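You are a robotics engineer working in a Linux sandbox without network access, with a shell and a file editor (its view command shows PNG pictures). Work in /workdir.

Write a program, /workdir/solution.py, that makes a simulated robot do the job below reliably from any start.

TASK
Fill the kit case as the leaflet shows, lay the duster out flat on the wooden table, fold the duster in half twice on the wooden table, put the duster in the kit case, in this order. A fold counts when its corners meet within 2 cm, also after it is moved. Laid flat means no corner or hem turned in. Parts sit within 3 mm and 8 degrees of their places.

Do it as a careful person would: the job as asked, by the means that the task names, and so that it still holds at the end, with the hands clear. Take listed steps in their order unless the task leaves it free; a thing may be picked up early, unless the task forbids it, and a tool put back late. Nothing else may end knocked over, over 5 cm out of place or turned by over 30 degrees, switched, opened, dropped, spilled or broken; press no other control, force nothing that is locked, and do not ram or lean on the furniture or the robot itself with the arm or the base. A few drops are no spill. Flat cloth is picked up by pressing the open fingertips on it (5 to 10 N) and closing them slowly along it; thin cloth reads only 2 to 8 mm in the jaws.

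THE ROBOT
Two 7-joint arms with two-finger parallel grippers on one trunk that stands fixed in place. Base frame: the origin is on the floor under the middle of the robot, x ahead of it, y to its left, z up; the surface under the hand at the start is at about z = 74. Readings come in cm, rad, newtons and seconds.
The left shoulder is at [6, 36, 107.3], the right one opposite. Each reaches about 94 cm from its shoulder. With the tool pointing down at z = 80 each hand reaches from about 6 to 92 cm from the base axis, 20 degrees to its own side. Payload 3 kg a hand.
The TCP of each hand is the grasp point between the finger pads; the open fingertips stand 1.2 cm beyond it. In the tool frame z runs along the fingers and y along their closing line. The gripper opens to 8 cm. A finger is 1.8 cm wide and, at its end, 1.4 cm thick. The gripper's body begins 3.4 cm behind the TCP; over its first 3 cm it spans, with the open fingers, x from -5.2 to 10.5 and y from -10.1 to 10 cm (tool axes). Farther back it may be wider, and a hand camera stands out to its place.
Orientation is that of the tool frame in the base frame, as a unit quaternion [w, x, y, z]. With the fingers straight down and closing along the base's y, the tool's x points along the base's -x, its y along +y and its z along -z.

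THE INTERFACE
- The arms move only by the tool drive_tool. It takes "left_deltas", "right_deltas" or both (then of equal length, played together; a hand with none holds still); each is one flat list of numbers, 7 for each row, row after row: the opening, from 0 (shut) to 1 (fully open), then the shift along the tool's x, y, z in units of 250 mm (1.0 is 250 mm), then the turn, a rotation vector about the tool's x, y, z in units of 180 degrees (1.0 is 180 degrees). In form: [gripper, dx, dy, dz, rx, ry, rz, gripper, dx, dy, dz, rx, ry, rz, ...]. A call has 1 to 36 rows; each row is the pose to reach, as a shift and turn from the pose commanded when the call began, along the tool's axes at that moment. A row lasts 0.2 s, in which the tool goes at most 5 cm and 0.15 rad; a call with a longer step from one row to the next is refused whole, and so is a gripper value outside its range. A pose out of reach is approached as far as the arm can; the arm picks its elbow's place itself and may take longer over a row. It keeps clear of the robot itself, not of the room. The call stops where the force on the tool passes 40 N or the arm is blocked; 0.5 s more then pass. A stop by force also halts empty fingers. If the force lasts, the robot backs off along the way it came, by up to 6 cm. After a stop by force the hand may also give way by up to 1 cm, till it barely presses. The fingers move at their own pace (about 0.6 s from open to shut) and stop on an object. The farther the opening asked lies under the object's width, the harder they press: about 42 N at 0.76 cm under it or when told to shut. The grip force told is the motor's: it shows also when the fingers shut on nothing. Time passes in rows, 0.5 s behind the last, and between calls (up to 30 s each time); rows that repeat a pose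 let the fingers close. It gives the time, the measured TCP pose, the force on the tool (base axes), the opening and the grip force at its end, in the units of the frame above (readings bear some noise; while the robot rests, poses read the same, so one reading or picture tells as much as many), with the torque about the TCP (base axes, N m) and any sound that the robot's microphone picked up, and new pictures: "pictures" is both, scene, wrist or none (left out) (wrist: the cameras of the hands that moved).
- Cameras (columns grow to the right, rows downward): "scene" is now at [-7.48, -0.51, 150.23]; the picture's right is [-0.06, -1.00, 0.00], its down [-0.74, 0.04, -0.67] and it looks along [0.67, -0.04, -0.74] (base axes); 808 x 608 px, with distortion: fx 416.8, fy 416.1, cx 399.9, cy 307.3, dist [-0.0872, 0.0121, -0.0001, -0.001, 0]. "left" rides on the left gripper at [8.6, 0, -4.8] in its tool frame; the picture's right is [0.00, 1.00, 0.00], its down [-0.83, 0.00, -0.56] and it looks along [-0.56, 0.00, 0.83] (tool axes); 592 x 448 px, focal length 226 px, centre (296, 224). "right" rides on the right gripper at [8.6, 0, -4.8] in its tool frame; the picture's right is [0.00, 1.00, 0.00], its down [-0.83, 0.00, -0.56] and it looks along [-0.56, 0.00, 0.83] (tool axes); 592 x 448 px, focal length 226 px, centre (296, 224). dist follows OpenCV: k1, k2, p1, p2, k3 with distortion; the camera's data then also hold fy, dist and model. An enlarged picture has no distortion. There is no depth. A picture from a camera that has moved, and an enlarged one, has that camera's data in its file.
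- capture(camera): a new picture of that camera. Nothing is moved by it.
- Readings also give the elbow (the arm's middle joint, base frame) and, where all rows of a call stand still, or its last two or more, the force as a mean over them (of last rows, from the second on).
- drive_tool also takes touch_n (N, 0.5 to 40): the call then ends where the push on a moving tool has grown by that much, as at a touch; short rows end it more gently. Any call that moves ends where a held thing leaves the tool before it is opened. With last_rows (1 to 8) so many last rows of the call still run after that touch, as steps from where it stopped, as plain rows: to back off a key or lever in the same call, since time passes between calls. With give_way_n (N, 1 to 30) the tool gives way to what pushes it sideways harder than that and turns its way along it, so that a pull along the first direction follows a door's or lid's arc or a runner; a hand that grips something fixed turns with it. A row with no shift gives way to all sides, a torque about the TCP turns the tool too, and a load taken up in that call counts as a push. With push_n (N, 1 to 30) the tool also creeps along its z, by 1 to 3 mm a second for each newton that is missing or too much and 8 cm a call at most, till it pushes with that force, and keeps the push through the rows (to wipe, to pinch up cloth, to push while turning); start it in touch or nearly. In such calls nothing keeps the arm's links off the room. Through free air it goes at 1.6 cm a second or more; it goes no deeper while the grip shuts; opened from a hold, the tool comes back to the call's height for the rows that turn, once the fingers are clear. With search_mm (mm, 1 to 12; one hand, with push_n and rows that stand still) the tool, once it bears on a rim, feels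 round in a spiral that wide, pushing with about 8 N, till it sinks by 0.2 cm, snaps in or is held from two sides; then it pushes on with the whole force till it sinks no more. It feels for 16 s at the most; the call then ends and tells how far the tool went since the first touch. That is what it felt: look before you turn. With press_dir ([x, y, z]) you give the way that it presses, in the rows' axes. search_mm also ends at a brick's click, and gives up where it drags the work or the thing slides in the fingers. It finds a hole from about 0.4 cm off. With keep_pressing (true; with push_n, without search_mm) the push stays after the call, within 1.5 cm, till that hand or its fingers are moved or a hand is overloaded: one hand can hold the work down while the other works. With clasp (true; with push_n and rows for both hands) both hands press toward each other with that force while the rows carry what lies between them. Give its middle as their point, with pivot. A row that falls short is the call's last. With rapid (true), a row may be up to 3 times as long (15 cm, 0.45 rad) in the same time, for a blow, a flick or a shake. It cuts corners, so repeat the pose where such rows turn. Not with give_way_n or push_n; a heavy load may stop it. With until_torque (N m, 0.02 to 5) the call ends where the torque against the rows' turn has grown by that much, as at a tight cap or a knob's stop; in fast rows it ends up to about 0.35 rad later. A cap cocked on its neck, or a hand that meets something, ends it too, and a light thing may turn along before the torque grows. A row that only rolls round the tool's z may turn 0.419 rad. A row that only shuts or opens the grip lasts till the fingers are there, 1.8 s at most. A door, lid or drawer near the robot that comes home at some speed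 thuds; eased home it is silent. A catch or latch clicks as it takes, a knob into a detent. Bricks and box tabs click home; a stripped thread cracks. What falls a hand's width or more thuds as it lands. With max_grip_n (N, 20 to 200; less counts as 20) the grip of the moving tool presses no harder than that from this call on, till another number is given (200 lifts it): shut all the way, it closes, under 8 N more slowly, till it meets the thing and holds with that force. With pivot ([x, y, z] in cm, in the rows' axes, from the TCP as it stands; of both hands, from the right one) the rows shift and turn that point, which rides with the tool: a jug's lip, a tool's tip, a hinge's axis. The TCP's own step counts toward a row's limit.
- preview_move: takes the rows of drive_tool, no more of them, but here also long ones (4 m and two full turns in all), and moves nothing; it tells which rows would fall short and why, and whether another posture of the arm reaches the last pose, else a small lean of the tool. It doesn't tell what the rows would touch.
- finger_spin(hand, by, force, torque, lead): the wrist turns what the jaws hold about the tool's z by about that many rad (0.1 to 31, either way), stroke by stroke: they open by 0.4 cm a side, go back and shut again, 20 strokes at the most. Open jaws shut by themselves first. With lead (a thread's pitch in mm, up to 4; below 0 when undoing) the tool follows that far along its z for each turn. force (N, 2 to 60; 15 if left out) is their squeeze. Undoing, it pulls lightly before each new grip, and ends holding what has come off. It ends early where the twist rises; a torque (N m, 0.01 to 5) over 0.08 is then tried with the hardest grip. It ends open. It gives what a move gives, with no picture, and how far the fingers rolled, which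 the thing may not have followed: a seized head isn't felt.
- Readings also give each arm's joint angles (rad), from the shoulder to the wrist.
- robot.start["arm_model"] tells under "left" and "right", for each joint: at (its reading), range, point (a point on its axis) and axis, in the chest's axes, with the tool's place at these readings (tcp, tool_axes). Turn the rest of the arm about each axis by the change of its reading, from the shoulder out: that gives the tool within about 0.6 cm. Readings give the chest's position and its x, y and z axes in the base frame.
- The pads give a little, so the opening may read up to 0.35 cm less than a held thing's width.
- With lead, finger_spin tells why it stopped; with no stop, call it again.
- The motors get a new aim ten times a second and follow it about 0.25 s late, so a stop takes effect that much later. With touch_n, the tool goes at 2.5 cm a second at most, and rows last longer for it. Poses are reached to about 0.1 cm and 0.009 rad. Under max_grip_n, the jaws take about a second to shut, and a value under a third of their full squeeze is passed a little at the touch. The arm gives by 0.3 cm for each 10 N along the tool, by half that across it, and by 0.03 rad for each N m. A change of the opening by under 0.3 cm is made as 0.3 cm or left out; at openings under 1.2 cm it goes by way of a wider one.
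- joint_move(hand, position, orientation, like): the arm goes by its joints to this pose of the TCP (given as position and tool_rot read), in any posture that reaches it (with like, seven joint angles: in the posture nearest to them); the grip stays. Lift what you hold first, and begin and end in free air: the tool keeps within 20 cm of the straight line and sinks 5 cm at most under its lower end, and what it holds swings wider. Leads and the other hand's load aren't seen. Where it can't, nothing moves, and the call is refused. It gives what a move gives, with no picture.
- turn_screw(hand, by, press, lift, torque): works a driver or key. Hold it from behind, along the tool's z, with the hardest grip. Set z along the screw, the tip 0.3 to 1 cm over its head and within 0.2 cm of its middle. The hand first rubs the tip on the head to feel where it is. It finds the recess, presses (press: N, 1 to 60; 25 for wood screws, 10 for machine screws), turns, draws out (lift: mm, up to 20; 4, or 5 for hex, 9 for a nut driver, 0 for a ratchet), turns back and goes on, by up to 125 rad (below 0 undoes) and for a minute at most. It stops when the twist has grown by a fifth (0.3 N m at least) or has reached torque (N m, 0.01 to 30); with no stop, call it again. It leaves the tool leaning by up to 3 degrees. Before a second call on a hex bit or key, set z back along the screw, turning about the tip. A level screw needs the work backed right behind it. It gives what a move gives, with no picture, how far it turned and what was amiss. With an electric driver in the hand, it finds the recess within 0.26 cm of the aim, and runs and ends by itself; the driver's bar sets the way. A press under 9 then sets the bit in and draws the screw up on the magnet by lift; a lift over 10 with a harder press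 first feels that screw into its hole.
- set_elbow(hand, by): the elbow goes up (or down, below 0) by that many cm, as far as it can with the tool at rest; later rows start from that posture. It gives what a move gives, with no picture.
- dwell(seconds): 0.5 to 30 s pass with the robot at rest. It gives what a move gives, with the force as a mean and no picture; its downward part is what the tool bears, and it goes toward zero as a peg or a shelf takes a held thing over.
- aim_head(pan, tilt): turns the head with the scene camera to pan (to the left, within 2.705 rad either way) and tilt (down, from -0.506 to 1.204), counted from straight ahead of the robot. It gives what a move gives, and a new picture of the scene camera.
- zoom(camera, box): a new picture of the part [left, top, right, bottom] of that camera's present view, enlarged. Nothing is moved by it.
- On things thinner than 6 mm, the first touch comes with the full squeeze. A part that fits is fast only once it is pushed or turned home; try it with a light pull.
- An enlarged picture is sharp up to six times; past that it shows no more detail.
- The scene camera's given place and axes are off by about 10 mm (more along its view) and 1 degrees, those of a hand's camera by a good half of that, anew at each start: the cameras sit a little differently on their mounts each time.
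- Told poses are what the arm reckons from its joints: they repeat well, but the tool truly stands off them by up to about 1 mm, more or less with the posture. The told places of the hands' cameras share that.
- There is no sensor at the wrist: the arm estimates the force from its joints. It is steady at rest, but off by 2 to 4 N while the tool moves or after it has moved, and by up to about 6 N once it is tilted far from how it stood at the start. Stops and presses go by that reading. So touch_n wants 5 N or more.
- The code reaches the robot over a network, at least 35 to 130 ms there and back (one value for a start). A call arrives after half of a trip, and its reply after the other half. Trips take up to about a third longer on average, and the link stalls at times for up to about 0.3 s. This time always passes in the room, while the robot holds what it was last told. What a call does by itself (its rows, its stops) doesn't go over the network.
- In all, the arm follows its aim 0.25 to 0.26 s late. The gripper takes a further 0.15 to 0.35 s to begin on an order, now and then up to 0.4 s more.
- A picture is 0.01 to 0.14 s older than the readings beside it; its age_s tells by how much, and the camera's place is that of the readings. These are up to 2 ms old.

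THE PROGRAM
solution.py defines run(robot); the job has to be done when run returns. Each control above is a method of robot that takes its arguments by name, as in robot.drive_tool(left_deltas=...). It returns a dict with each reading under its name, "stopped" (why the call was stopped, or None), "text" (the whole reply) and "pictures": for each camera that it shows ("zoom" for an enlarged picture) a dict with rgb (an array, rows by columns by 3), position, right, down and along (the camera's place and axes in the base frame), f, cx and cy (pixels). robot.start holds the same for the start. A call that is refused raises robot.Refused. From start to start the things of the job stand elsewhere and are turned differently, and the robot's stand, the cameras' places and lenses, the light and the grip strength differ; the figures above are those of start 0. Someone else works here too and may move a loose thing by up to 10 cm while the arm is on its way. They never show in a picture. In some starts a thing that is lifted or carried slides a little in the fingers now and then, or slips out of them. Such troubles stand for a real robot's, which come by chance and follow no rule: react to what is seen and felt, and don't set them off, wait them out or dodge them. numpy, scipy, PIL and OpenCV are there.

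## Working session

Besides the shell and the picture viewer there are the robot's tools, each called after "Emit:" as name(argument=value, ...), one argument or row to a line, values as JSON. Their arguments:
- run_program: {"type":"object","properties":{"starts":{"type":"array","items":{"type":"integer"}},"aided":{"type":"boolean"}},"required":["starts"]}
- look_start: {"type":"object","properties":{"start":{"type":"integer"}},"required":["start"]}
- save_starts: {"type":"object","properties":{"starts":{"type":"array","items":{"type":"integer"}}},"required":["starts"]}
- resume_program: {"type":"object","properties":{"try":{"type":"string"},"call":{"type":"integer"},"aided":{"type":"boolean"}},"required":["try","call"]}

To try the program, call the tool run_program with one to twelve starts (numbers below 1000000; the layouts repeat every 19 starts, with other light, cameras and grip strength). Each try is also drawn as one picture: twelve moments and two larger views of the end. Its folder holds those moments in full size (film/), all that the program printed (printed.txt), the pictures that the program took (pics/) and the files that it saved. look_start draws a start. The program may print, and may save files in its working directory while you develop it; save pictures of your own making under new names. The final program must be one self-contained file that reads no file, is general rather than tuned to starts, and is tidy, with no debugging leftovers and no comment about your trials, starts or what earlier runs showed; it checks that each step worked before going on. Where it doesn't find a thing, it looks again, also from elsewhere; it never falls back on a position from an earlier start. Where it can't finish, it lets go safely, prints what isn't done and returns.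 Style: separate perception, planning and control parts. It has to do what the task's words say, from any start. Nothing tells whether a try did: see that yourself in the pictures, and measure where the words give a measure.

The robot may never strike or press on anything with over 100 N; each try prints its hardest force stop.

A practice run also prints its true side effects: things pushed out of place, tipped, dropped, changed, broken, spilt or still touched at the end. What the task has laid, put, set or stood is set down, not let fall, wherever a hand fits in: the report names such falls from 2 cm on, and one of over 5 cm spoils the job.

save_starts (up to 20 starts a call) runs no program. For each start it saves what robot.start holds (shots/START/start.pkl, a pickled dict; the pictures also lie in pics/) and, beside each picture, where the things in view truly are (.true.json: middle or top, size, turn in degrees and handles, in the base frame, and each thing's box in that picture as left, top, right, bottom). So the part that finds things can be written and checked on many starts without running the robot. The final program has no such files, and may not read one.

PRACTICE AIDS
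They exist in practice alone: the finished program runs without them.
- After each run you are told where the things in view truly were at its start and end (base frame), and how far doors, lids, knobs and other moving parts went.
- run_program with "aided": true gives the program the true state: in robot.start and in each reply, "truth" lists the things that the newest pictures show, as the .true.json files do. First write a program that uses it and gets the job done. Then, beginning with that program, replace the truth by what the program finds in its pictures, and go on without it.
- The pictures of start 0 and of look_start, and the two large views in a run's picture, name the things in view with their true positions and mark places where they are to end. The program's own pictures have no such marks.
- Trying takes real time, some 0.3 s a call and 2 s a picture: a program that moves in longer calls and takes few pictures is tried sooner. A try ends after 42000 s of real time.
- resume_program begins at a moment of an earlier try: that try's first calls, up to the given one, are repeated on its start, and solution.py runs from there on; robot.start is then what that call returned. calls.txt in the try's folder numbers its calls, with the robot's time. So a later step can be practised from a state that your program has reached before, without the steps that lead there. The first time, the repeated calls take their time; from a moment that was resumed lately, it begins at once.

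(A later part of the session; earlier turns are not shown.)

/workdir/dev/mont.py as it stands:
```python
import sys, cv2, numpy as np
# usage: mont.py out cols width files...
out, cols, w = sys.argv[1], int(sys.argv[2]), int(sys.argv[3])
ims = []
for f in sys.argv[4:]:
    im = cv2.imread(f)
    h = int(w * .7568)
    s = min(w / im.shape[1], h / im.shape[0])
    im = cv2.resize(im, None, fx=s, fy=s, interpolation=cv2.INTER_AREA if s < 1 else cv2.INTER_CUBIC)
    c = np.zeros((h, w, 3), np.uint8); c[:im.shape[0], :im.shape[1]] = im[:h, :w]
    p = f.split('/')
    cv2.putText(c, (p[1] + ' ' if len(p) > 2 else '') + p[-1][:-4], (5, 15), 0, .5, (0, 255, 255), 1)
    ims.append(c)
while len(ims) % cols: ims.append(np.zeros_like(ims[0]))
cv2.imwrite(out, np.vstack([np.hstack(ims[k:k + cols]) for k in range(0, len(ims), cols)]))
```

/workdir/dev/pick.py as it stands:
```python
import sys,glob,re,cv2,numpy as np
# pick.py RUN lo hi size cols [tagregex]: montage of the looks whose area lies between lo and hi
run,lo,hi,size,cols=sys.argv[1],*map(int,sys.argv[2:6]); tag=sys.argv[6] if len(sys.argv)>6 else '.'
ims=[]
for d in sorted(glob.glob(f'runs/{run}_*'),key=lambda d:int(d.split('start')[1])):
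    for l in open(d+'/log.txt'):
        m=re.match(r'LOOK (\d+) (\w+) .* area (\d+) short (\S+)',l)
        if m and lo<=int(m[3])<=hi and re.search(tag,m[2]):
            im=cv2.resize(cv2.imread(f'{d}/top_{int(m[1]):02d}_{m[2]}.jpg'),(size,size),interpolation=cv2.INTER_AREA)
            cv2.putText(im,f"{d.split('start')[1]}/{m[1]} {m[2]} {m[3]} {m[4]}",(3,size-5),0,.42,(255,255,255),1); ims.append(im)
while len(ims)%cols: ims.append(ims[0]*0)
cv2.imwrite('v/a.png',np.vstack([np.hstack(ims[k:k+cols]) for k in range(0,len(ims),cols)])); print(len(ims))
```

Emit:
run_program(
  starts=[0,1,2,3,5,6,7,9,12,15,17,18],
  aided=true,
)

```text
start 0: the program ran to its end; ended at 476 s after 238 calls; force stops 0; side effects: none; picture: runs/054_start0/film.png
truly, at the start (base frame, cm): contact fluid bottle middle [50.6, -56.9, 78.3], turned -3.0 degrees; swab tube middle [69.2, -50.6, 78.3], turned 2.0 degrees; polish tin middle [42.2, -56.1, 76.8], turned 97.0 degrees; dust brush middle [64.4, -53.1, 77.8], turned -86.0 degrees; cleaning cartridge middle [83.7, -44.5, 77.3], turned -151.0 degrees; duster middle [63.3, 26.4, 76.1], its own corners [[58.1, 19.7, 74.2], [51.3, 28.1, 74.8], [67.1, 22.5, 79.4], [64.8, 20.5, 74.1]], 21% lying open; wooden table top [70.0, -6.5, 74.0], turned 90.0 degrees; kit case top [50.7, -34.0, 74.4], turned 90.0 degrees; leaflet middle [87.5, -15.6, 87.3], turned -93.0 degrees; kit case middle [55.0, -34.0, 76.0], turned -90.0 degrees
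truly, at the end (base frame, cm): contact fluid bottle middle [50.6, -56.9, 78.3], turned -3.0 degrees; swab tube middle [69.2, -50.6, 78.3], turned 2.0 degrees; polish tin middle [42.2, -56.1, 76.8], turned 97.0 degrees; dust brush middle [64.4, -53.1, 77.8], turned -86.0 degrees; cleaning cartridge middle [83.7, -44.5, 77.3], turned -151.0 degrees; duster middle [53.2, 11.7, 75.0], its own corners [[56.8, -4.9, 74.1], [53.0, 8.6, 74.1], [49.8, 35.5, 75.3], [49.3, 9.4, 74.1]], 40% lying open; wooden table top [70.0, -6.5, 74.0], turned 90.0 degrees; kit case top [50.7, -34.0, 74.4], turned 90.0 degrees; grey supply plug middle [56.0, 60.9, 74.6], turned 180.0 degrees; grey supply plug middle [66.0, 58.9, 74.6], turned 180.0 degrees; white phono plug middle [61.0, 69.9, 74.6], turned 180.0 degrees; red phono plug middle [51.0, 73.9, 74.6], turned 180.0 degrees
unfinished time

start 1: the program ran to its end; ended at 478 s after 247 calls; force stops 0; side effects: none; picture: runs/054_start1/film.png
truly, at the start (base frame, cm): contact fluid bottle middle [61.5, -61.2, 78.3], turned -57.0 degrees; swab tube middle [52.5, -67.8, 78.3], turned -130.0 degrees; polish tin middle [45.0, -66.7, 76.8], turned 165.0 degrees; dust brush middle [52.0, -62.2, 77.8], turned -112.0 degrees; cleaning cartridge middle [63.4, -66.7, 77.3], turned -12.0 degrees; duster middle [62.5, 19.4, 76.2], its own corners [[62.4, 13.8, 74.1], [51.6, 16.0, 74.1], [65.2, 17.0, 79.5], [71.6, 14.5, 74.1]], 21% lying open; wooden table top [70.0, -16.5, 74.0], turned 90.0 degrees; kit case top [50.7, -44.0, 74.4], turned 90.0 degrees
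truly, at the end (base frame, cm): contact fluid bottle middle [61.5, -61.2, 78.3], turned -57.0 degrees; swab tube middle [52.5, -67.8, 78.3], turned -130.0 degrees; polish tin middle [45.0, -66.7, 76.8], turned 165.0 degrees; dust brush middle [52.0, -62.2, 77.8], turned -112.0 degrees; cleaning cartridge middle [63.4, -66.7, 77.3], turned -12.0 degrees; duster middle [53.4, 1.7, 74.4], its own corners [[37.6, -13.2, 74.6], [67.2, -13.4, 74.1], [69.6, 18.3, 74.1], [43.5, 11.5, 75.3]], 85% lying open; wooden table top [70.0, -16.5, 74.0], turned 90.0 degrees; kit case top [50.7, -44.0, 74.4], turned 90.0 degrees; kit case middle [55.0, -44.0, 76.0], turned -90.0 degrees; grey supply plug middle [56.0, 50.9, 74.6], turned -180.0 degrees
unfinished time

start 2: the program ran to its end; ended at 447 s after 216 calls; force stops 0; side effects: none; picture: runs/054_start2/film.png
truly, at the start (base frame, cm): contact fluid bottle middle [45.0, -57.0, 78.3], turned -132.0 degrees; swab tube middle [70.4, -60.9, 78.3], turned -67.0 degrees; polish tin middle [76.8, -51.9, 76.8], turned -117.0 degrees; dust brush middle [58.1, -61.4, 77.8], turned -55.0 degrees; cleaning cartridge middle [45.8, -64.0, 77.3], turned -150.0 degrees; duster middle [53.9, 13.9, 76.3], its own corners [[52.9, 7.3, 74.1], [42.3, 11.8, 74.1], [56.3, 11.0, 80.0], [65.8, 10.7, 74.1]], 21% lying open; wooden table top [65.0, -11.5, 74.0], turned 90.0 degrees; kit case top [45.7, -39.0, 74.4], turned 90.0 degrees; leaflet middle [78.6, -15.1, 87.3], turned -84.0 degrees; kit case middle [50.0, -39.0, 76.0], turned -90.0 degrees
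truly, at the end (base frame, cm): contact fluid bottle middle [45.0, -57.0, 78.3], turned -132.0 degrees; swab tube middle [70.4, -60.9, 78.3], turned -67.0 degrees; polish tin middle [76.8, -51.9, 76.8], turned -117.0 degrees; dust brush middle [58.1, -61.4, 77.8], turned -55.0 degrees; cleaning cartridge middle [45.8, -64.0, 77.3], turned -150.0 degrees; duster middle [51.4, 4.8, 74.3], its own corners [[37.6, 24.0, 74.1], [33.2, -9.2, 74.3], [66.3, -12.9, 74.4], [63.9, 18.3, 74.1]], 92% lying open; wooden table top [65.0, -11.5, 74.0], turned 90.0 degrees; kit case top [45.7, -39.0, 74.4], turned 90.0 degrees; leaflet middle [78.6, -15.1, 87.3], turned -84.0 degrees; kit case middle [50.0, -39.0, 76.0], turned -90.0 degrees; grey supply plug middle [61.0, 53.9, 74.6], turned -180.0 degrees; grey supply plug middle [51.0, 55.9, 74.6], turned -180.0 degrees
unfinished time

start 3: the program ran to its end; ended at 362 s after 199 calls; force stops 0; side effects: none; picture: runs/054_start3/film.png
truly, at the start (base frame, cm): contact fluid bottle middle [63.5, -51.5, 78.3], turned -150.0 degrees; swab tube middle [58.4, -43.5, 78.3], turned -45.0 degrees; polish tin middle [91.9, -31.8, 76.8], turned -74.0 degrees; dust brush middle [57.1, -49.9, 77.8], turned -62.0 degrees; cleaning cartridge middle [48.5, -53.0, 77.3], turned 149.0 degrees; duster middle [61.0, 26.1, 76.1], its own corners [[58.7, 19.7, 74.1], [49.6, 27.2, 74.1], [65.3, 23.2, 79.4], [67.6, 18.2, 74.1]], 22% lying open; wooden table top [75.0, -1.5, 74.0], turned 90.0 degrees; kit case top [55.7, -29.0, 74.4], turned 90.0 degrees; kit case middle [60.0, -29.0, 76.0], turned -90.0 degrees
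truly, at the end (base frame, cm): contact fluid bottle middle [63.5, -51.5, 78.3], turned -150.0 degrees; swab tube middle [58.4, -43.5, 78.3], turned -45.0 degrees; polish tin middle [91.9, -31.8, 76.8], turned -74.0 degrees; dust brush middle [57.1, -49.9, 77.8], turned -62.0 degrees; cleaning cartridge middle [48.5, -53.0, 77.3], turned 149.0 degrees; duster middle [55.0, 6.7, 75.7], its own corners [[47.2, 12.8, 74.1], [47.1, 11.5, 74.4], [46.9, 11.4, 74.2], [46.5, 9.3, 74.4]], 19% lying open; wooden table top [75.0, -1.5, 74.0], turned 90.0 degrees; kit case top [55.7, -29.0, 74.4], turned 90.0 degrees; kit case middle [60.0, -29.0, 76.0], turned -90.0 degrees
done

start 5: the program ran to its end; ended at 445 s after 217 calls; force stops 0; side effects: none; picture: runs/054_start5/film.png
truly, at the start (base frame, cm): contact fluid bottle middle [42.9, -75.0, 78.3], turned 29.0 degrees; swab tube middle [37.5, -67.2, 78.3], turned -101.0 degrees; polish tin middle [79.7, -67.6, 76.8], turned -94.0 degrees; dust brush middle [48.9, -69.4, 77.8], turned -101.0 degrees; cleaning cartridge middle [69.4, -71.5, 77.3], turned -70.0 degrees; duster middle [59.5, 15.6, 76.4], its own corners [[56.2, 10.4, 74.1], [48.2, 18.0, 74.1], [62.5, 12.9, 80.1], [63.0, 8.5, 74.1]], 20% lying open; wooden table top [65.0, -21.5, 74.0], turned 90.0 degrees; kit case top [45.7, -49.0, 74.4], turned 90.0 degrees
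truly, at the end (base frame, cm): polish tin middle [79.7, -67.6, 76.8], turned -94.0 degrees; cleaning cartridge middle [69.4, -71.5, 77.3], turned -70.0 degrees; duster middle [52.6, 0.9, 74.4], its own corners [[36.7, -15.0, 74.2], [42.6, -2.1, 74.3], [68.3, 14.8, 75.4], [67.4, -10.9, 74.1]], 70% lying open; wooden table top [65.0, -21.5, 74.0], turned 90.0 degrees; kit case top [45.7, -49.0, 74.4], turned 90.0 degrees; leaflet middle [82.2, -36.5, 87.3], turned -73.0 degrees; grey supply plug middle [61.0, 43.9, 74.6], turned -180.0 degrees; grey supply plug middle [51.0, 45.9, 74.6], turned -180.0 degrees; kit case middle [50.0, -49.0, 76.0], turned -90.0 degrees; power unit middle [85.5, 50.0, 77.3], turned -90.0 degrees; white phono plug middle [56.0, 55.0, 74.6], turned -180.0 degrees
unfinished time

start 6: the program ran to its end; ended at 340 s after 190 calls; force stops 0; side effects: none; picture: runs/054_start6/film.png
truly, at the start (base frame, cm): contact fluid bottle middle [81.4, -53.9, 78.3], turned -150.0 degrees; swab tube middle [53.0, -52.8, 78.3], turned 63.0 degrees; polish tin middle [65.0, -51.5, 76.8], turned -90.0 degrees; dust brush middle [59.9, -44.9, 77.8], turned -106.0 degrees; cleaning cartridge middle [81.2, -42.0, 77.3], turned 61.0 degrees; duster middle [69.0, 32.7, 76.3], its own corners [[65.5, 28.8, 74.4], [56.9, 30.0, 74.6], [72.0, 30.8, 79.5], [80.8, 29.2, 74.1]], 22% lying open; wooden table top [75.0, -1.5, 74.0], turned 90.0 degrees; kit case top [55.7, -29.0, 74.4], turned 90.0 degrees; kit case middle [60.0, -29.0, 76.0], turned -90.0 degrees; leaflet middle [92.5, -11.2, 87.3], turned -92.0 degrees
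truly, at the end (base frame, cm): contact fluid bottle middle [81.4, -53.9, 78.3], turned -150.0 degrees; swab tube middle [53.0, -52.8, 78.3], turned 63.0 degrees; polish tin middle [65.0, -51.5, 76.8], turned -90.0 degrees; dust brush middle [59.9, -44.9, 77.8], turned -106.0 degrees; cleaning cartridge middle [81.2, -42.0, 77.3], turned 61.0 degrees; duster middle [57.6, 5.4, 75.0], its own corners [[50.7, 14.2, 74.9], [51.5, 12.2, 74.1], [48.5, 8.5, 75.8], [48.7, 11.3, 75.9]], 24% lying open; wooden table top [75.0, -1.5, 74.0], turned 90.0 degrees; kit case top [55.7, -29.0, 74.4], turned 90.0 degrees; kit case middle [60.0, -29.0, 76.0], turned -90.0 degrees
done

start 7: the program ran to its end; ended at 441 s after 221 calls; force stops 0; side effects: none; picture: runs/054_start7/film.png
truly, at the start (base frame, cm): contact fluid bottle middle [87.7, -38.9, 78.3], turned 146.0 degrees; swab tube middle [84.2, -49.2, 78.3], turned 1.0 degrees; polish tin middle [84.4, -56.4, 76.8], turned 124.0 degrees; dust brush middle [65.5, -50.1, 77.8], turned -85.0 degrees; cleaning cartridge middle [68.4, -58.9, 77.3], turned -150.0 degrees; duster middle [76.7, 29.7, 76.1], its own corners [[73.7, 25.4, 74.1], [65.5, 32.1, 74.1], [76.0, 27.1, 79.3], [83.0, 18.0, 74.1]], 24% lying open; wooden table top [80.0, -6.5, 74.0], turned 90.0 degrees; kit case top [60.7, -34.0, 74.4], turned 90.0 degrees; kit case middle [65.0, -34.0, 76.0], turned -90.0 degrees
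truly, at the end (base frame, cm): contact fluid bottle middle [87.7, -38.9, 78.3], turned 146.0 degrees; swab tube middle [84.2, -49.2, 78.3], turned 1.0 degrees; polish tin middle [84.4, -56.4, 76.8], turned 124.0 degrees; dust brush middle [65.5, -50.1, 77.8], turned -85.0 degrees; cleaning cartridge middle [68.4, -58.9, 77.3], turned -150.0 degrees; duster middle [58.3, 17.4, 75.1], its own corners [[63.6, 35.8, 74.1], [52.7, 18.6, 74.4], [54.5, -1.6, 74.6], [61.1, 15.3, 74.1]], 30% lying open; wooden table top [80.0, -6.5, 74.0], turned 90.0 degrees; kit case top [60.7, -34.0, 74.4], turned 90.0 degrees; grey supply plug middle [66.0, 60.9, 74.6], turned -180.0 degrees; grey supply plug middle [76.0, 58.9, 74.6], turned -180.0 degrees; white phono plug middle [71.0, 70.0, 74.6], turned -180.0 degrees; red phono plug middle [61.0, 74.0, 74.6], turned -180.0 degrees
unfinished time

start 9: the program ran to its end; ended at 461 s after 222 calls; force stops 0; side effects: none; picture: runs/054_start9/film.png
truly, at the start (base frame, cm): contact fluid bottle middle [84.0, -58.7, 78.3], turned 156.0 degrees; swab tube middle [80.0, -47.0, 78.3], turned -41.0 degrees; polish tin middle [80.8, -40.2, 76.8], turned -7.0 degrees; dust brush middle [71.0, -48.4, 77.8], turned -66.0 degrees; cleaning cartridge middle [54.0, -55.4, 77.3], turned 122.0 degrees; duster middle [62.0, 27.8, 76.2], its own corners [[60.0, 21.7, 74.1], [50.9, 27.5, 74.5], [62.5, 25.3, 80.5], [67.3, 19.5, 74.1]], 22% lying open; wooden table top [75.0, -6.5, 74.0], turned 90.0 degrees; kit case top [55.7, -34.0, 74.4], turned 90.0 degrees; kit case middle [60.0, -34.0, 76.0], turned -90.0 degrees
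truly, at the end (base frame, cm): contact fluid bottle middle [84.0, -58.7, 78.3], turned 156.0 degrees; swab tube middle [80.0, -47.0, 78.3], turned -41.0 degrees; polish tin middle [80.8, -40.2, 76.8], turned -7.0 degrees; dust brush middle [71.0, -48.4, 77.8], turned -66.0 degrees; cleaning cartridge middle [54.0, -55.4, 77.3], turned 122.0 degrees; duster middle [58.8, 4.1, 74.5], its own corners [[71.9, -9.3, 74.1], [75.4, 16.1, 75.6], [43.5, 8.0, 74.6], [47.0, -9.3, 75.6]], 73% lying open; wooden table top [75.0, -6.5, 74.0], turned 90.0 degrees; kit case top [55.7, -34.0, 74.4], turned 90.0 degrees; kit case middle [60.0, -34.0, 76.0], turned -90.0 degrees
unfinished time

start 12: the program ran to its end; ended at 459 s after 235 calls; force stops 0; side effects: none; picture: runs/054_start12/film.png
truly, at the start (base frame, cm): contact fluid bottle middle [55.8, -57.5, 78.3], turned -1.0 degrees; swab tube middle [45.2, -54.2, 78.3], turned 139.0 degrees; polish tin middle [76.1, -45.5, 76.8], turned -103.0 degrees; dust brush middle [50.9, -59.1, 77.8], turned -118.0 degrees; cleaning cartridge middle [63.1, -54.4, 77.3], turned 39.0 degrees; duster middle [54.5, 15.4, 76.2], its own corners [[50.3, 10.3, 74.1], [43.9, 20.7, 74.1], [56.3, 12.1, 78.9], [61.0, 3.2, 74.1]], 23% lying open; wooden table top [65.0, -11.5, 74.0], turned 90.0 degrees; kit case top [45.7, -39.0, 74.4], turned 90.0 degrees; kit case middle [50.0, -39.0, 76.0], turned -90.0 degrees; leaflet middle [79.1, -12.0, 87.3], turned -87.0 degrees
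truly, at the end (base frame, cm): contact fluid bottle middle [55.8, -57.5, 78.3], turned -1.0 degrees; swab tube middle [45.2, -54.2, 78.3], turned 139.0 degrees; polish tin middle [76.1, -45.5, 76.8], turned -103.0 degrees; dust brush middle [50.9, -59.1, 77.8], turned -118.0 degrees; cleaning cartridge middle [63.1, -54.4, 77.3], turned 39.0 degrees; duster middle [47.9, 0.4, 74.3], its own corners [[58.4, -6.3, 74.1], [32.7, -12.7, 74.4], [29.9, 14.5, 74.2], [63.0, 17.2, 74.3]], 83% lying open; wooden table top [65.0, -11.5, 74.0], turned 90.0 degrees; kit case top [45.7, -39.0, 74.4], turned 90.0 degrees; leaflet middle [79.1, -12.0, 87.3], turned -87.0 degrees; kit case middle [50.0, -39.0, 76.0], turned -90.0 degrees; grey supply plug middle [61.0, 53.9, 74.6], turned -180.0 degrees; grey supply plug middle [51.0, 55.9, 74.6], turned -180.0 degrees
unfinished time

start 15: the program ran to its end; ended at 349 s after 174 calls; force stops 0; side effects: none; picture: runs/054_start15/film.png
truly, at the start (base frame, cm): contact fluid bottle middle [69.9, -41.8, 78.3], turned 125.0 degrees; swab tube middle [64.2, -39.6, 78.3], turned 54.0 degrees; polish tin middle [51.5, -57.0, 76.8], turned -15.0 degrees; dust brush middle [43.1, -51.0, 77.8], turned -65.0 degrees; cleaning cartridge middle [33.4, -51.1, 77.3], turned -24.0 degrees; duster middle [54.4, 27.2, 76.1], its own corners [[51.0, 23.1, 74.1], [42.4, 29.6, 74.1], [59.0, 24.9, 78.6], [62.6, 19.3, 74.1]], 23% lying open; wooden table top [60.0, -6.5, 74.0], turned 90.0 degrees; kit case top [40.7, -34.0, 74.4], turned 90.0 degrees; leaflet middle [75.6, -5.7, 87.3], turned -80.0 degrees; kit case middle [45.0, -34.0, 76.0], turned -90.0 degrees
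truly, at the end (base frame, cm): contact fluid bottle middle [69.9, -41.8, 78.3], turned 125.0 degrees; swab tube middle [64.2, -39.6, 78.3], turned 54.0 degrees; polish tin middle [51.5, -57.0, 76.8], turned -15.0 degrees; dust brush middle [43.1, -51.0, 77.8], turned -65.0 degrees; cleaning cartridge middle [33.4, -51.1, 77.3], turned -24.0 degrees; duster middle [41.6, 2.5, 75.1], its own corners [[33.9, 10.2, 74.6], [35.2, 11.1, 74.7], [33.8, 9.8, 74.1], [34.6, 10.4, 75.5]], 23% lying open; wooden table top [60.0, -6.5, 74.0], turned 90.0 degrees; kit case top [40.7, -34.0, 74.4], turned 90.0 degrees; kit case middle [45.0, -34.0, 76.0], turned -90.0 degrees
done

start 17: the program ran to its end; ended at 481 s after 261 calls; force stops 1, the hardest at 47 N; side effects: none; picture: runs/054_start17/film.png
truly, at the start (base frame, cm): contact fluid bottle middle [73.6, -58.9, 78.3], turned -154.0 degrees; swab tube middle [33.0, -59.4, 78.3], turned 47.0 degrees; polish tin middle [33.5, -68.2, 76.8], turned 140.0 degrees; dust brush middle [49.1, -58.5, 77.8], turned -70.0 degrees; cleaning cartridge middle [65.1, -61.2, 77.3], turned -3.0 degrees; duster middle [48.2, 10.9, 76.3], its own corners [[45.2, 5.5, 74.1], [37.6, 14.9, 74.1], [50.2, 7.6, 79.2], [53.1, 1.0, 74.5]], 20% lying open; wooden table top [60.0, -16.5, 74.0], turned 90.0 degrees; kit case top [40.7, -44.0, 74.4], turned 90.0 degrees; kit case middle [45.0, -44.0, 76.0], turned -90.0 degrees; leaflet middle [78.8, -23.6, 87.3], turned -99.0 degrees
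truly, at the end (base frame, cm): contact fluid bottle middle [73.6, -58.9, 78.3], turned -154.0 degrees; swab tube middle [33.0, -59.4, 78.3], turned 47.0 degrees; polish tin middle [33.5, -68.2, 76.8], turned 140.0 degrees; dust brush middle [49.1, -58.5, 77.8], turned -70.0 degrees; cleaning cartridge middle [65.1, -61.2, 77.3], turned -3.0 degrees; duster middle [35.9, -2.2, 74.4], its own corners [[53.4, 10.5, 74.1], [44.2, -21.7, 74.4], [37.3, -14.1, 75.0], [28.7, 15.8, 74.2]], 68% lying open; wooden table top [60.0, -16.5, 74.0], turned 90.0 degrees; kit case top [40.7, -44.0, 74.4], turned 90.0 degrees; kit case middle [45.0, -44.0, 76.0], turned -90.0 degrees; grey supply plug middle [46.0, 50.9, 74.6], turned -180.0 degrees; grey supply plug middle [56.0, 48.9, 74.6], turned -180.0 degrees
unfinished time

start 18: the program ran to its end; ended at 453 s after 225 calls; force stops 0; side effects: none; picture: runs/054_start18/film.png
truly, at the start (base frame, cm): contact fluid bottle middle [49.8, -52.6, 78.3], turned 2.0 degrees; swab tube middle [55.3, -47.7, 78.3], turned -1.0 degrees; polish tin middle [65.5, -45.5, 76.8], turned -148.0 degrees; dust brush middle [71.5, -51.6, 77.8], turned -113.0 degrees; cleaning cartridge middle [43.4, -51.3, 77.3], turned 74.0 degrees; duster middle [71.9, 35.1, 76.4], its own corners [[70.0, 30.2, 74.4], [61.2, 33.1, 74.1], [71.1, 33.9, 79.6], [83.7, 32.9, 74.1]], 21% lying open; wooden table top [75.0, -1.5, 74.0], turned 90.0 degrees; kit case top [55.7, -29.0, 74.4], turned 90.0 degrees; kit case middle [60.0, -29.0, 76.0], turned -90.0 degrees
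truly, at the end (base frame, cm): contact fluid bottle middle [49.8, -52.6, 78.3], turned 2.0 degrees; swab tube middle [55.3, -47.7, 78.3], turned -1.0 degrees; polish tin middle [65.5, -45.5, 76.8], turned -148.0 degrees; dust brush middle [71.5, -51.6, 77.8], turned -113.0 degrees; cleaning cartridge middle [43.4, -51.3, 77.3], turned 74.0 degrees; duster middle [61.5, 11.3, 74.2], its own corners [[45.3, 28.9, 74.3], [77.3, 27.0, 74.3], [77.9, -4.7, 75.1], [44.9, -4.9, 74.1]], 96% lying open; wooden table top [75.0, -1.5, 74.0], turned 90.0 degrees; kit case top [55.7, -29.0, 74.4], turned 90.0 degrees; leaflet middle [91.1, -15.2, 87.3], turned -100.0 degrees; kit case middle [60.0, -29.0, 76.0], turned -90.0 degrees; grey supply plug middle [71.0, 63.9, 74.6], turned -180.0 degrees; grey supply plug middle [61.0, 65.9, 74.6], turned -180.0 degrees
unfinished time
```

```bash
cd /workdir && python3 dev/brief.py 054; grep -hE "^(STAGE|VARIANT|NO STACK)" runs/054_start{3,6,15}/log.txt | cut -c1-150
```

```text
0 [1:217] dr:l.42 [2:400] to:l.68,r.26 [3:530] aw:l.26,r.18 [4:872] sm [5:900] sm [6:900] aw:l.3,r.29 [7:882] sm [8:899] sm [9:897] aw:l.24,r.27 [10:1007/2.3] sm [11:1092/0.7] fo1:r.24,l.24 [12:553] {fold1 [16.2 33.4 16.5 33.5] 553 [ 1.4 33.4 33.3 33.4 33.3 0.4]} fo2:l.39,r.29 [13:281] {fold2 [14.8 16.2 18.7 17.9] 281 [0.7 1. 4. 0.6 3.7 3.4]} dr:l.24
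1 [1:213] dr:l.63 [2:313] to:l.26,r.44 [3:525] aw:l.26,r.41 [4:569] to:l.33,r.26 [5:882] sm [6:1049/2.5] to:l.26,r.22 [7:890] jm jm pv pv pv NP [8:890] aw:l.18,r.18 [9:925] sm [10:986/2.0] sm [11:1017/2.7] aw:l.3,r.18 [12:1033/4.6] to:l.0,r.3 to:l.3
2 [1:224] dr:l.61 [2:274] to:l.0,r.37 !the held thing left the tool;! to:l.0 [3:286] dr:l.51 [4:281] !the held thing left the tool;! to:l.31,r.37 [5:456] aw:l.37,r.27 [6:832] to:l.27,r.27 [7:766] aw:l.44,r1.09 [8:779] dr:l.27 [9:327] to:l.31,r1.19 [10:522] aw:l.27,r.24
3 [1:223] dr:l.49 [2:514] to:l.28,r.28 [3:638] aw:l.22,r.23 [4:1057/0.9] sm [5:1102/0.3] fo1:r.28,l.29 [6:559] {fold1 [16.5 33.7 16.5 33.4] 559 [ 1. 33.8 33.5 33.8 33.5 0.9]} fo2:l.58,r.58 [7:273] {fold2 [15.4 16.6 16.8 17.2] 273 [0.7 1. 0.9 0.7 1. 0.5]}
5 [1:202] dr:l.42 [2:388] to:l.42,r.27 [3:680] aw:l.4,r.19 [4:1069/1.0] sm [5:1107/0.2] fo1:r.23,l.25 [6:560] {fold1 [16.6 33.1 16.7 33.7] 560 [ 1.9 33.1 33.6 33.6 34.1 1.3]} fo2:l.42,r.29 [7:293] {fold2 [17.8 15.7 17.1 18.6] 293 [1.2 2.8 2.2 4. 2.8 3.5]} dr:l.25 [8:376] to:l.3,r.23 [9:471] aw:l.36,r.0 aw:r.0 [10:470] aw:l.29,r.11
6 [1:236] dr:l.32 [2:356] to:l.29,r.19 [3:530] aw:l.22,r.19 [4:1046/1.8] sm [5:1080/0.9] sm [6:1100/0.4] fo1:r.26,l.26 [7:557] {fold1 [16.5 33.4 16.5 33.5] 557 [ 1.4 33.6 33.7 33.4 33.5 0.6]} fo2:l.38,r.38 [8:292] {fold2 [16.4 16.5 17.9 17.5] 292 [0.9 1.3 3. 1.2 2.7 3.4]}
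7 [1:251] dr:l.29 [2:533] to:l.31,r.26 [3:694] to:l1.21,r.33 [4:774] aw:l.33,r.26 [5:939] sm [6:971/2.5] sm [7:972/2.5] aw:l.31,r.0 aw:r.13 !the held thing left the tool;! CF [8:190] dr:l1.54 [9:304] to:l.66,r.24 [10:341] dr:l.4
9 [1:224] dr:l.43 [2:425] to:l.42,r.27 [3:357] aw:l.17,r.46 [4:461] aw:l.31,r.29 [5:491] aw:l.34,r.32 [6:507] to:l.31,r.2 [7:757] aw:l.35,r.2 [8:851] aw:l.28,r.0 aw:r.15 [9:884] jm jm NP jm jm [10:884] to:l.38,r.22
12 [1:229] dr:l.53 [2:359] to:l.83,r.37 [3:483] to:l.83,r.35 CF [4:185] dr:l.74 [5:256] dr:l.25 [6:501] to:l1.03,r.3 [7:717] to:l.23,r.21 [8:911] sm [9:930] sm [10:933] to:l.25,r.41 [11:881] sm
15 [1:235] dr:l.27 [2:537] to:l.27,r.41 [3:736] to:l.24,r.24 [4:1064/1.1] sm [5:1095/0.3] fo1:r.27,l.24 [6:556] {fold1 [16.4 33.4 16.5 33.4] 556 [33.8 33.8 1. 1.2 33.4 33.4]} pv fo2:l.41,r.51 jm [7:275] {fold2 [16.4 16.1 16.7 16.8] 275 [1. 0.9 1.8 0.6 1.4 1.4]}
17 [1:222] dr:l.28 [2:363] to:l.28,r.25 [3:571] aw:l.22,r.2 [4:930] sm jm [5:985/2.1] sm jm [6:1001/1.8] pv pv jm jm aw:l.22,r.0 aw:r.25 [7:1031/1.9] sm [8:1086/0.7] fo1:r.25,l.25 [9:553] {fold1 [16.5 33.4 16.2 33.7] 553 [33.6 33.8 1.7 0.9 33.3 33.4]} fo2:l.42,r.31 jm [10:305] {fold2 [17.9 16.2 16.8 19.7] 305 [2.5 2.7 1.5 0.2 2.7 2.9]} dr:l.2 [11:496] to:l.25,r.25
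18 [1:221] dr:l.41 [2:517] to:l.35,r.19 [3:910] aw:l.19,r.38 CF [4:237] dr:l.35 [5:370] to:l.22,r.22 [6:332] to:l.73,r.73 [7:375] to:l.46,r1.11 [8:349] dr:l.38 [9:372] to:l.3,r.16 [10:844] aw:l.22,r.0 aw:r.24
VARIANT 0 False [0.0, 2.0, 1.0]
STAGE 0 before 1.0 7.97 [[-2.7, 0.4, 0.1], [-3.2, -0.2, 0.2], [-2.7, -0.6, 0.5], [-2.3, -0.2, 0.7]]
STAGE 0 shut 4.9 0.47 [[-2.3, 0.2, 0.9], [-1.8, -0.1, 2.4], [-1.4, -0.1, 2.8], [0.4, -0.2, 5.0]]
STAGE 0 laid 4.4 0.46 [[-2.0, 0.2, 0.2], [-1.7, -0.1, 2.0], [-1.3, -0.1, 2.5], [-0.2, -1.0, 4.0]]
STAGE 0 open 2.7 4.45 [[-2.2, -0.7, 0.1], [-2.4, 0.0, 1.2], [-1.9, -1.1, 1.1], [-1.4, -0.3, 2.6]]
STAGE 0 pressed 2.1 0.0 [[-2.3, -1.0, 0.1], [-2.9, -0.0, 0.1], [-2.2, -2.0, 0.6], [-1.8, -0.3, 0.8]]
VARIANT 1 False [1.4, 0.0, 1.0]
STAGE 1 before 2.1 7.94 [[-2.8, 0.1, 0.1], [-3.2, 1.2, 0.1], [-2.9, -0.9, 0.6], [-2.2, 0.6, 0.8]]
STAGE 1 first 4.1 0.65 [[-2.5, -0.2, 0.4], [-3.3, -0.1, 1.3], [-2.3, -0.5, 1.7], [-1.7, 0.4, 4.4]]
STAGE 1 shut 3.5 0.67 [[-3.9, 0.3, 0.8], [-3.8, 0.2, 3.7], [-2.6, -2.0, 2.2], [-2.9, 0.4, 4.1]]
STAGE 1 laid 3.6 0.66 [[-3.9, 0.5, 0.6], [-3.8, 0.1, 3.4], [-2.6, -1.9, 2.1], [-2.7, 0.3, 4.0]]
STAGE 1 open 6.1 4.48 [[-4.1, 1.2, 0.3], [-4.4, 1.4, 1.8], [-3.7, -0.1, 1.6], [-2.0, 2.5, 5.9]]
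STAGE 1 pressed 7.3 0.19 [[-4.0, 2.9, 0.2], [-3.7, 4.3, 1.2], [-3.8, 1.8, 1.3], [-1.8, -0.0, 6.5]]
VARIANT 0 False [1.4, 2.0, 0.6]
STAGE 0 before 3.4 7.97 [[-1.6, 1.0, 0.1], [-2.5, 1.3, 0.2], [-2.1, -1.7, 0.3], [-1.5, 1.6, 1.1]]
STAGE 0 first 2.4 0.45 [[-0.5, -0.0, 0.7], [-1.7, 0.1, 2.2], [-1.5, -0.1, 2.7], [-1.1, 0.1, 3.0]]
STAGE 0 shut 2.7 0.7 [[-2.1, 0.0, 2.6], [-3.5, 0.3, 3.3], [-2.2, -2.0, 3.8], [-3.1, 0.4, 4.0]]
STAGE 0 laid 3.0 0.7 [[-2.0, 0.1, 2.5], [-3.4, 0.3, 3.3], [-1.8, -2.2, 3.8], [-2.9, 0.5, 4.0]]
STAGE 0 open 3.5 4.51 [[-2.3, 0.5, 2.6], [-3.9, 0.2, 2.8], [-3.6, -1.4, 3.7], [-3.1, 0.2, 6.0]]
STAGE 0 pressed 6.1 0.26 [[-2.6, 1.7, 0.1], [-3.9, 0.2, 0.8], [-2.7, -2.4, 1.9], [-1.7, 0.1, 5.9]]
VARIANT 0 False [1.4, 2.0, 1.0]
STAGE 0 before 1.8 7.99 [[-2.4, 0.2, 0.1], [-2.9, 0.4, 0.3], [-2.7, -0.6, 0.4], [-2.1, 0.9, 1.3]]
STAGE 0 first 3.0 0.46 [[-1.4, 0.1, 1.1], [-1.7, 0.0, 2.1], [-1.5, -0.1, 1.2], [-0.8, -0.3, 4.0]]
STAGE 0 shut 3.3 0.68 [[-3.2, 0.3, 1.4], [-3.0, 1.0, 2.5], [-3.1, -0.3, 2.2], [-2.0, -0.3, 4.4]]
STAGE 0 laid 3.0 0.68 [[-3.0, -0.8, 1.3], [-3.0, 0.9, 2.1], [-3.1, -0.3, 1.8], [-1.9, -0.4, 4.0]]
STAGE 0 open 2.9 4.48 [[-3.3, -0.8, 0.6], [-3.1, 0.4, 2.9], [-3.2, -1.3, 1.8], [-2.6, -0.5, 3.4]]
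STAGE 0 pressed 2.0 0.0 [[-3.4, -1.0, 0.1], [-3.3, 0.9, 0.7], [-3.6, -0.6, 0.6], [-3.3, 0.0, 1.5]]
VARIANT 1 False [1.4, 2.0, 0.6]
NO STACK PINCH
```

```bash
cd /workdir && python3 dev/pick.py 054 860 1110 200 8
```

```text
40
```

View /workdir/v/a.png

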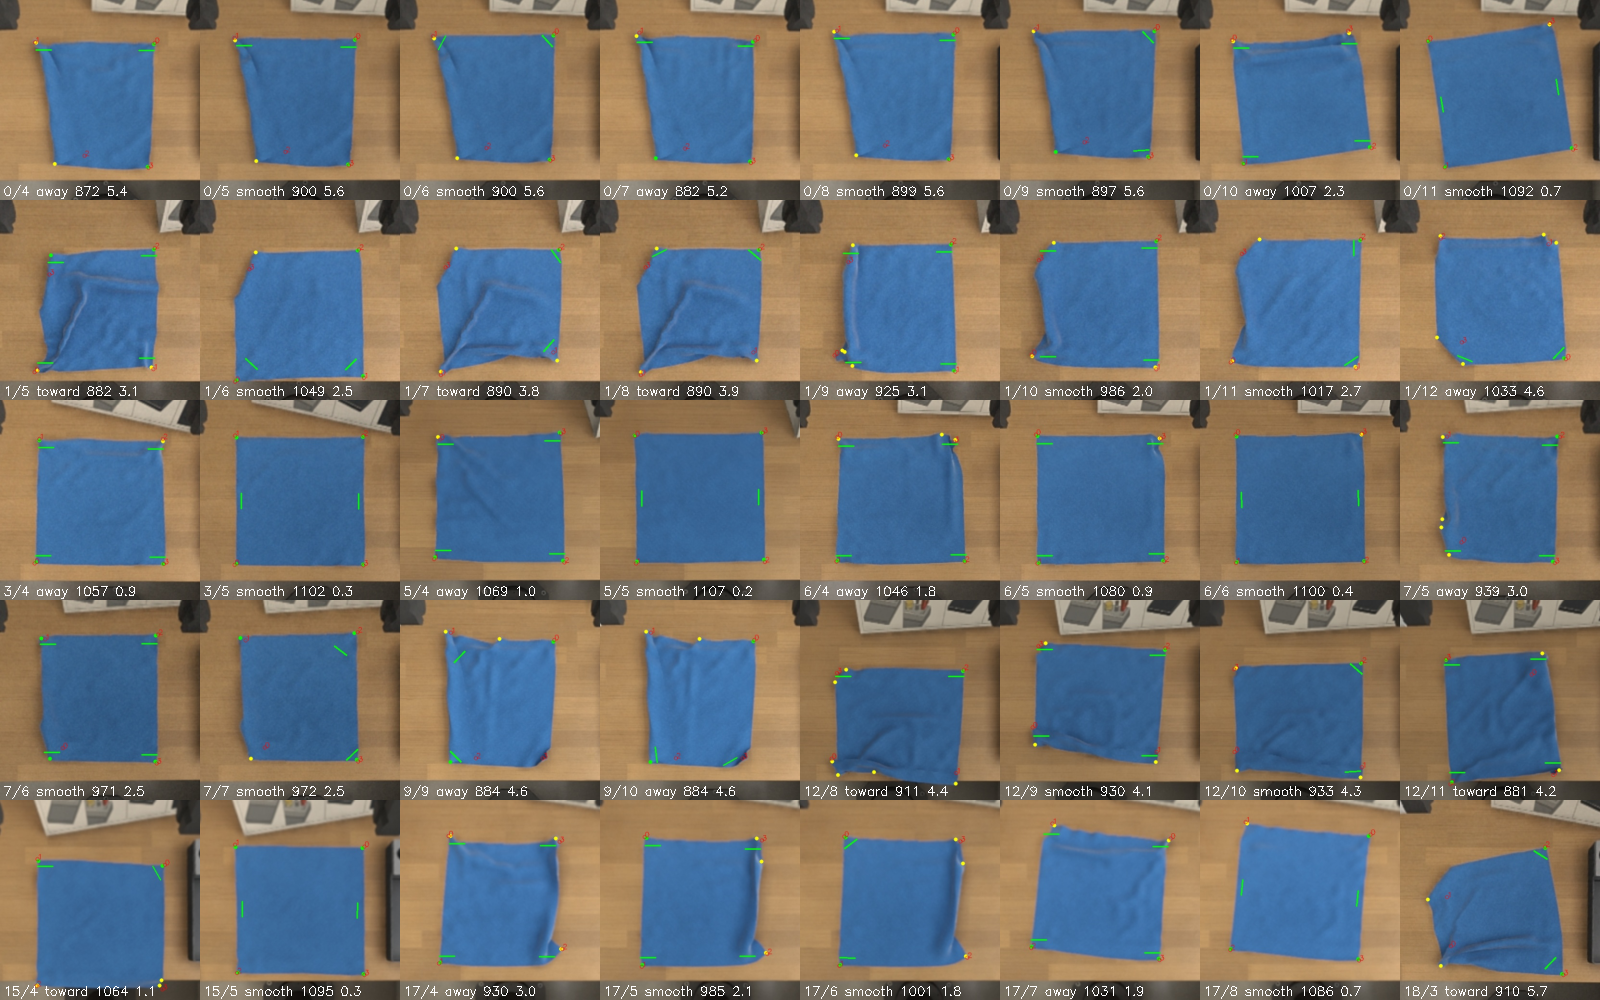

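```bash
cd /workdir
python3 dev/signed.py 054 | grep -v tray; grep -h "PINCH fold2" runs/05[34]_*/log.txt | cut -c1-170; python3 dev/mont.py v/a.png 5 320 runs/054_start3/st_0_{before,shut,laid,open,pressed}.jpg runs/054_start{0/top_12,5/top_06,6/top_07,17/top_09,3/top_06}_fold1.jpg runs/054_start{0/top_13,5/top_07,6/top_08,17/top_10,3/top_07}_fold2.jpg; grep -E "^LOOK.*fold" runs/054_start{3,5,6,15}/log.txt | cut -c1-70
```

```text
054_start0 short 0.7 len L,R 33.2 33.4 fold1 far-near L [-0.8  0.  -1.1] R [-0.4  0.1 -0.1]
      fold2 FL[0.2 1.2 0.3] NL[0.4 0.6 0.1] FR[-1.4 -2.2  1.6] NR[0.7 0.3 0.5]
054_start3 short 0.3 len L,R 33.6 33.7 fold1 far-near L [-1.  0.  0.] R [-0.8 -0.3 -0.2]
      fold2 FL[-0.3  0.3  0.2] NL[0.4 0.3 0.1] FR[-0.3 -0.3  0.5] NR[ 0.2 -0.4  0.7]
054_start5 short 0.2 len L,R 33.1 33.6 fold1 far-near L [-1.9 -0.3 -0.1] R [-1.2 -0.4 -0.2]
      fold2 FL[ 0.2 -0.6  0.1] NL[-0.1 -1.8  0.1] FR[-1.7  0.5  0.1] NR[1.5 1.9 0.1]
054_start6 short 0.4 len L,R 33.4 33.4 fold1 far-near L [-1.4  0.2 -0.2] R [-0.4 -0.1 -0.5]
      fold2 FL[0.1 0.9 0.2] NL[0.5 0.1 0.1] FR[-1.6 -1.6  0.3] NR[1.  0.5 1.1]
054_start15 short 0.3 len L,R 33.4 33.4 fold1 far-near L [-1.1  0.  -0.4] R [-0.1 -0.4 -0.9]
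      fold2 FL[-0.1  0.4  0.3] NL[ 0.1 -0.1  0.1] FR[-0.7 -0.4  0.4] NR[0.8 0.2 1.3]
054_start17 short 0.7 len L,R 33.6 32.8 fold1 far-near L [-0.9 -0.2 -0.2] R [-1.4 -0.4 -0.8]
      fold2 FL[ 0.4 -1.1  0.2] NL[ 0.5 -1.3  0.1] FR[-1.   1.   0.1] NR[0.2 1.5 0.9]
PINCH fold2 0.0 {'left': 0.36, 'right': 0.36} [(8.0, 9.0, [0, -20, 0], 15, -0.024), (6.8, 9.0, [-180, -18, 0], 57, 0.972)]
PINCH fold2 0.0 {'left': 0.39, 'right': 0.46} [(8.0, 9.0, [-3, -20, 0], 14, -0.098), (6.8, 9.0, [177, -18, 0], 55, 0.955)]
PINCH fold2 0.0 {'left': 0.43, 'right': 0.46} [(8.0, 9.0, [-1, -20, 0], 13, -0.119), (6.8, 9.0, [179, -18, 0], 64, 1.121)]
PINCH fold2 0.0 {'left': 0.56, 'right': 0.4} [(8.0, 9.0, [0, -20, 0], 13, -0.093), (6.8, 9.0, [180, -18, 0], 65, 1.115)]
PINCH fold2 0.0 {'left': 0.38, 'right': 0.32} [(8.0, 9.0, [-4, -20, 0], 11, -0.133), (6.8, 9.0, [176, -18, 0], 67, 1.143)]
PINCH fold2 0.0 {'left': 0.39, 'right': 0.29} [(8.0, 9.0, [1, -20, 0], 14, -0.082), (6.8, 9.0, [-179, -18, 0], 59, 1.009)]
PINCH fold2 0.0 {'left': 0.41, 'right': 0.51} [(8.0, 9.0, [-1, -20, 0], 16, -0.122), (6.8, 9.0, [179, -18, 0], 49, 0.92)]
PINCH fold2 0.0 {'left': 0.42, 'right': 0.31} [(8.0, 9.0, [1, -20, 0], 15, -0.035), (6.8, 9.0, [-179, -18, 0], 55, 0.93)]
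PINCH fold2 0.0 {'left': 0.58, 'right': 0.58} [(8.0, 9.0, [1, -20, 0], 13, -0.072), (6.8, 9.0, [-179, -18, 0], 66, 1.141)]
PINCH fold2 0.0 {'left': 0.42, 'right': 0.29} [(8.0, 9.0, [-5, -20, 0], 12, -0.045), (6.8, 9.0, [175, -18, 0], 60, 1.084)]
PINCH fold2 0.0 {'left': 0.38, 'right': 0.38} [(8.0, 9.0, [-2, -20, 0], 13, 0.131), (6.8, 9.0, [178, -18, 0], 64, 1.119)]
runs/054_start3/log.txt:LOOK 6 fold1 t 214.0 call 120 area 559 short 1
runs/054_start3/log.txt:LOOK 7 fold2 t 266.2 call 138 area 273 short 1
runs/054_start5/log.txt:LOOK 6 fold1 t 229.5 call 122 area 560 short 1
runs/054_start5/log.txt:LOOK 7 fold2 t 279.5 call 140 area 293 short 1
runs/054_start6/log.txt:LOOK 7 fold1 t 232.1 call 137 area 557 short 1
runs/054_start6/log.txt:LOOK 8 fold2 t 274.5 call 155 area 292 short 1
runs/054_start15/log.txt:LOOK 6 fold1 t 229.4 call 117 area 556 short 
runs/054_start15/log.txt:LOOK 7 fold2 t 287.0 call 139 area 275 short 
```

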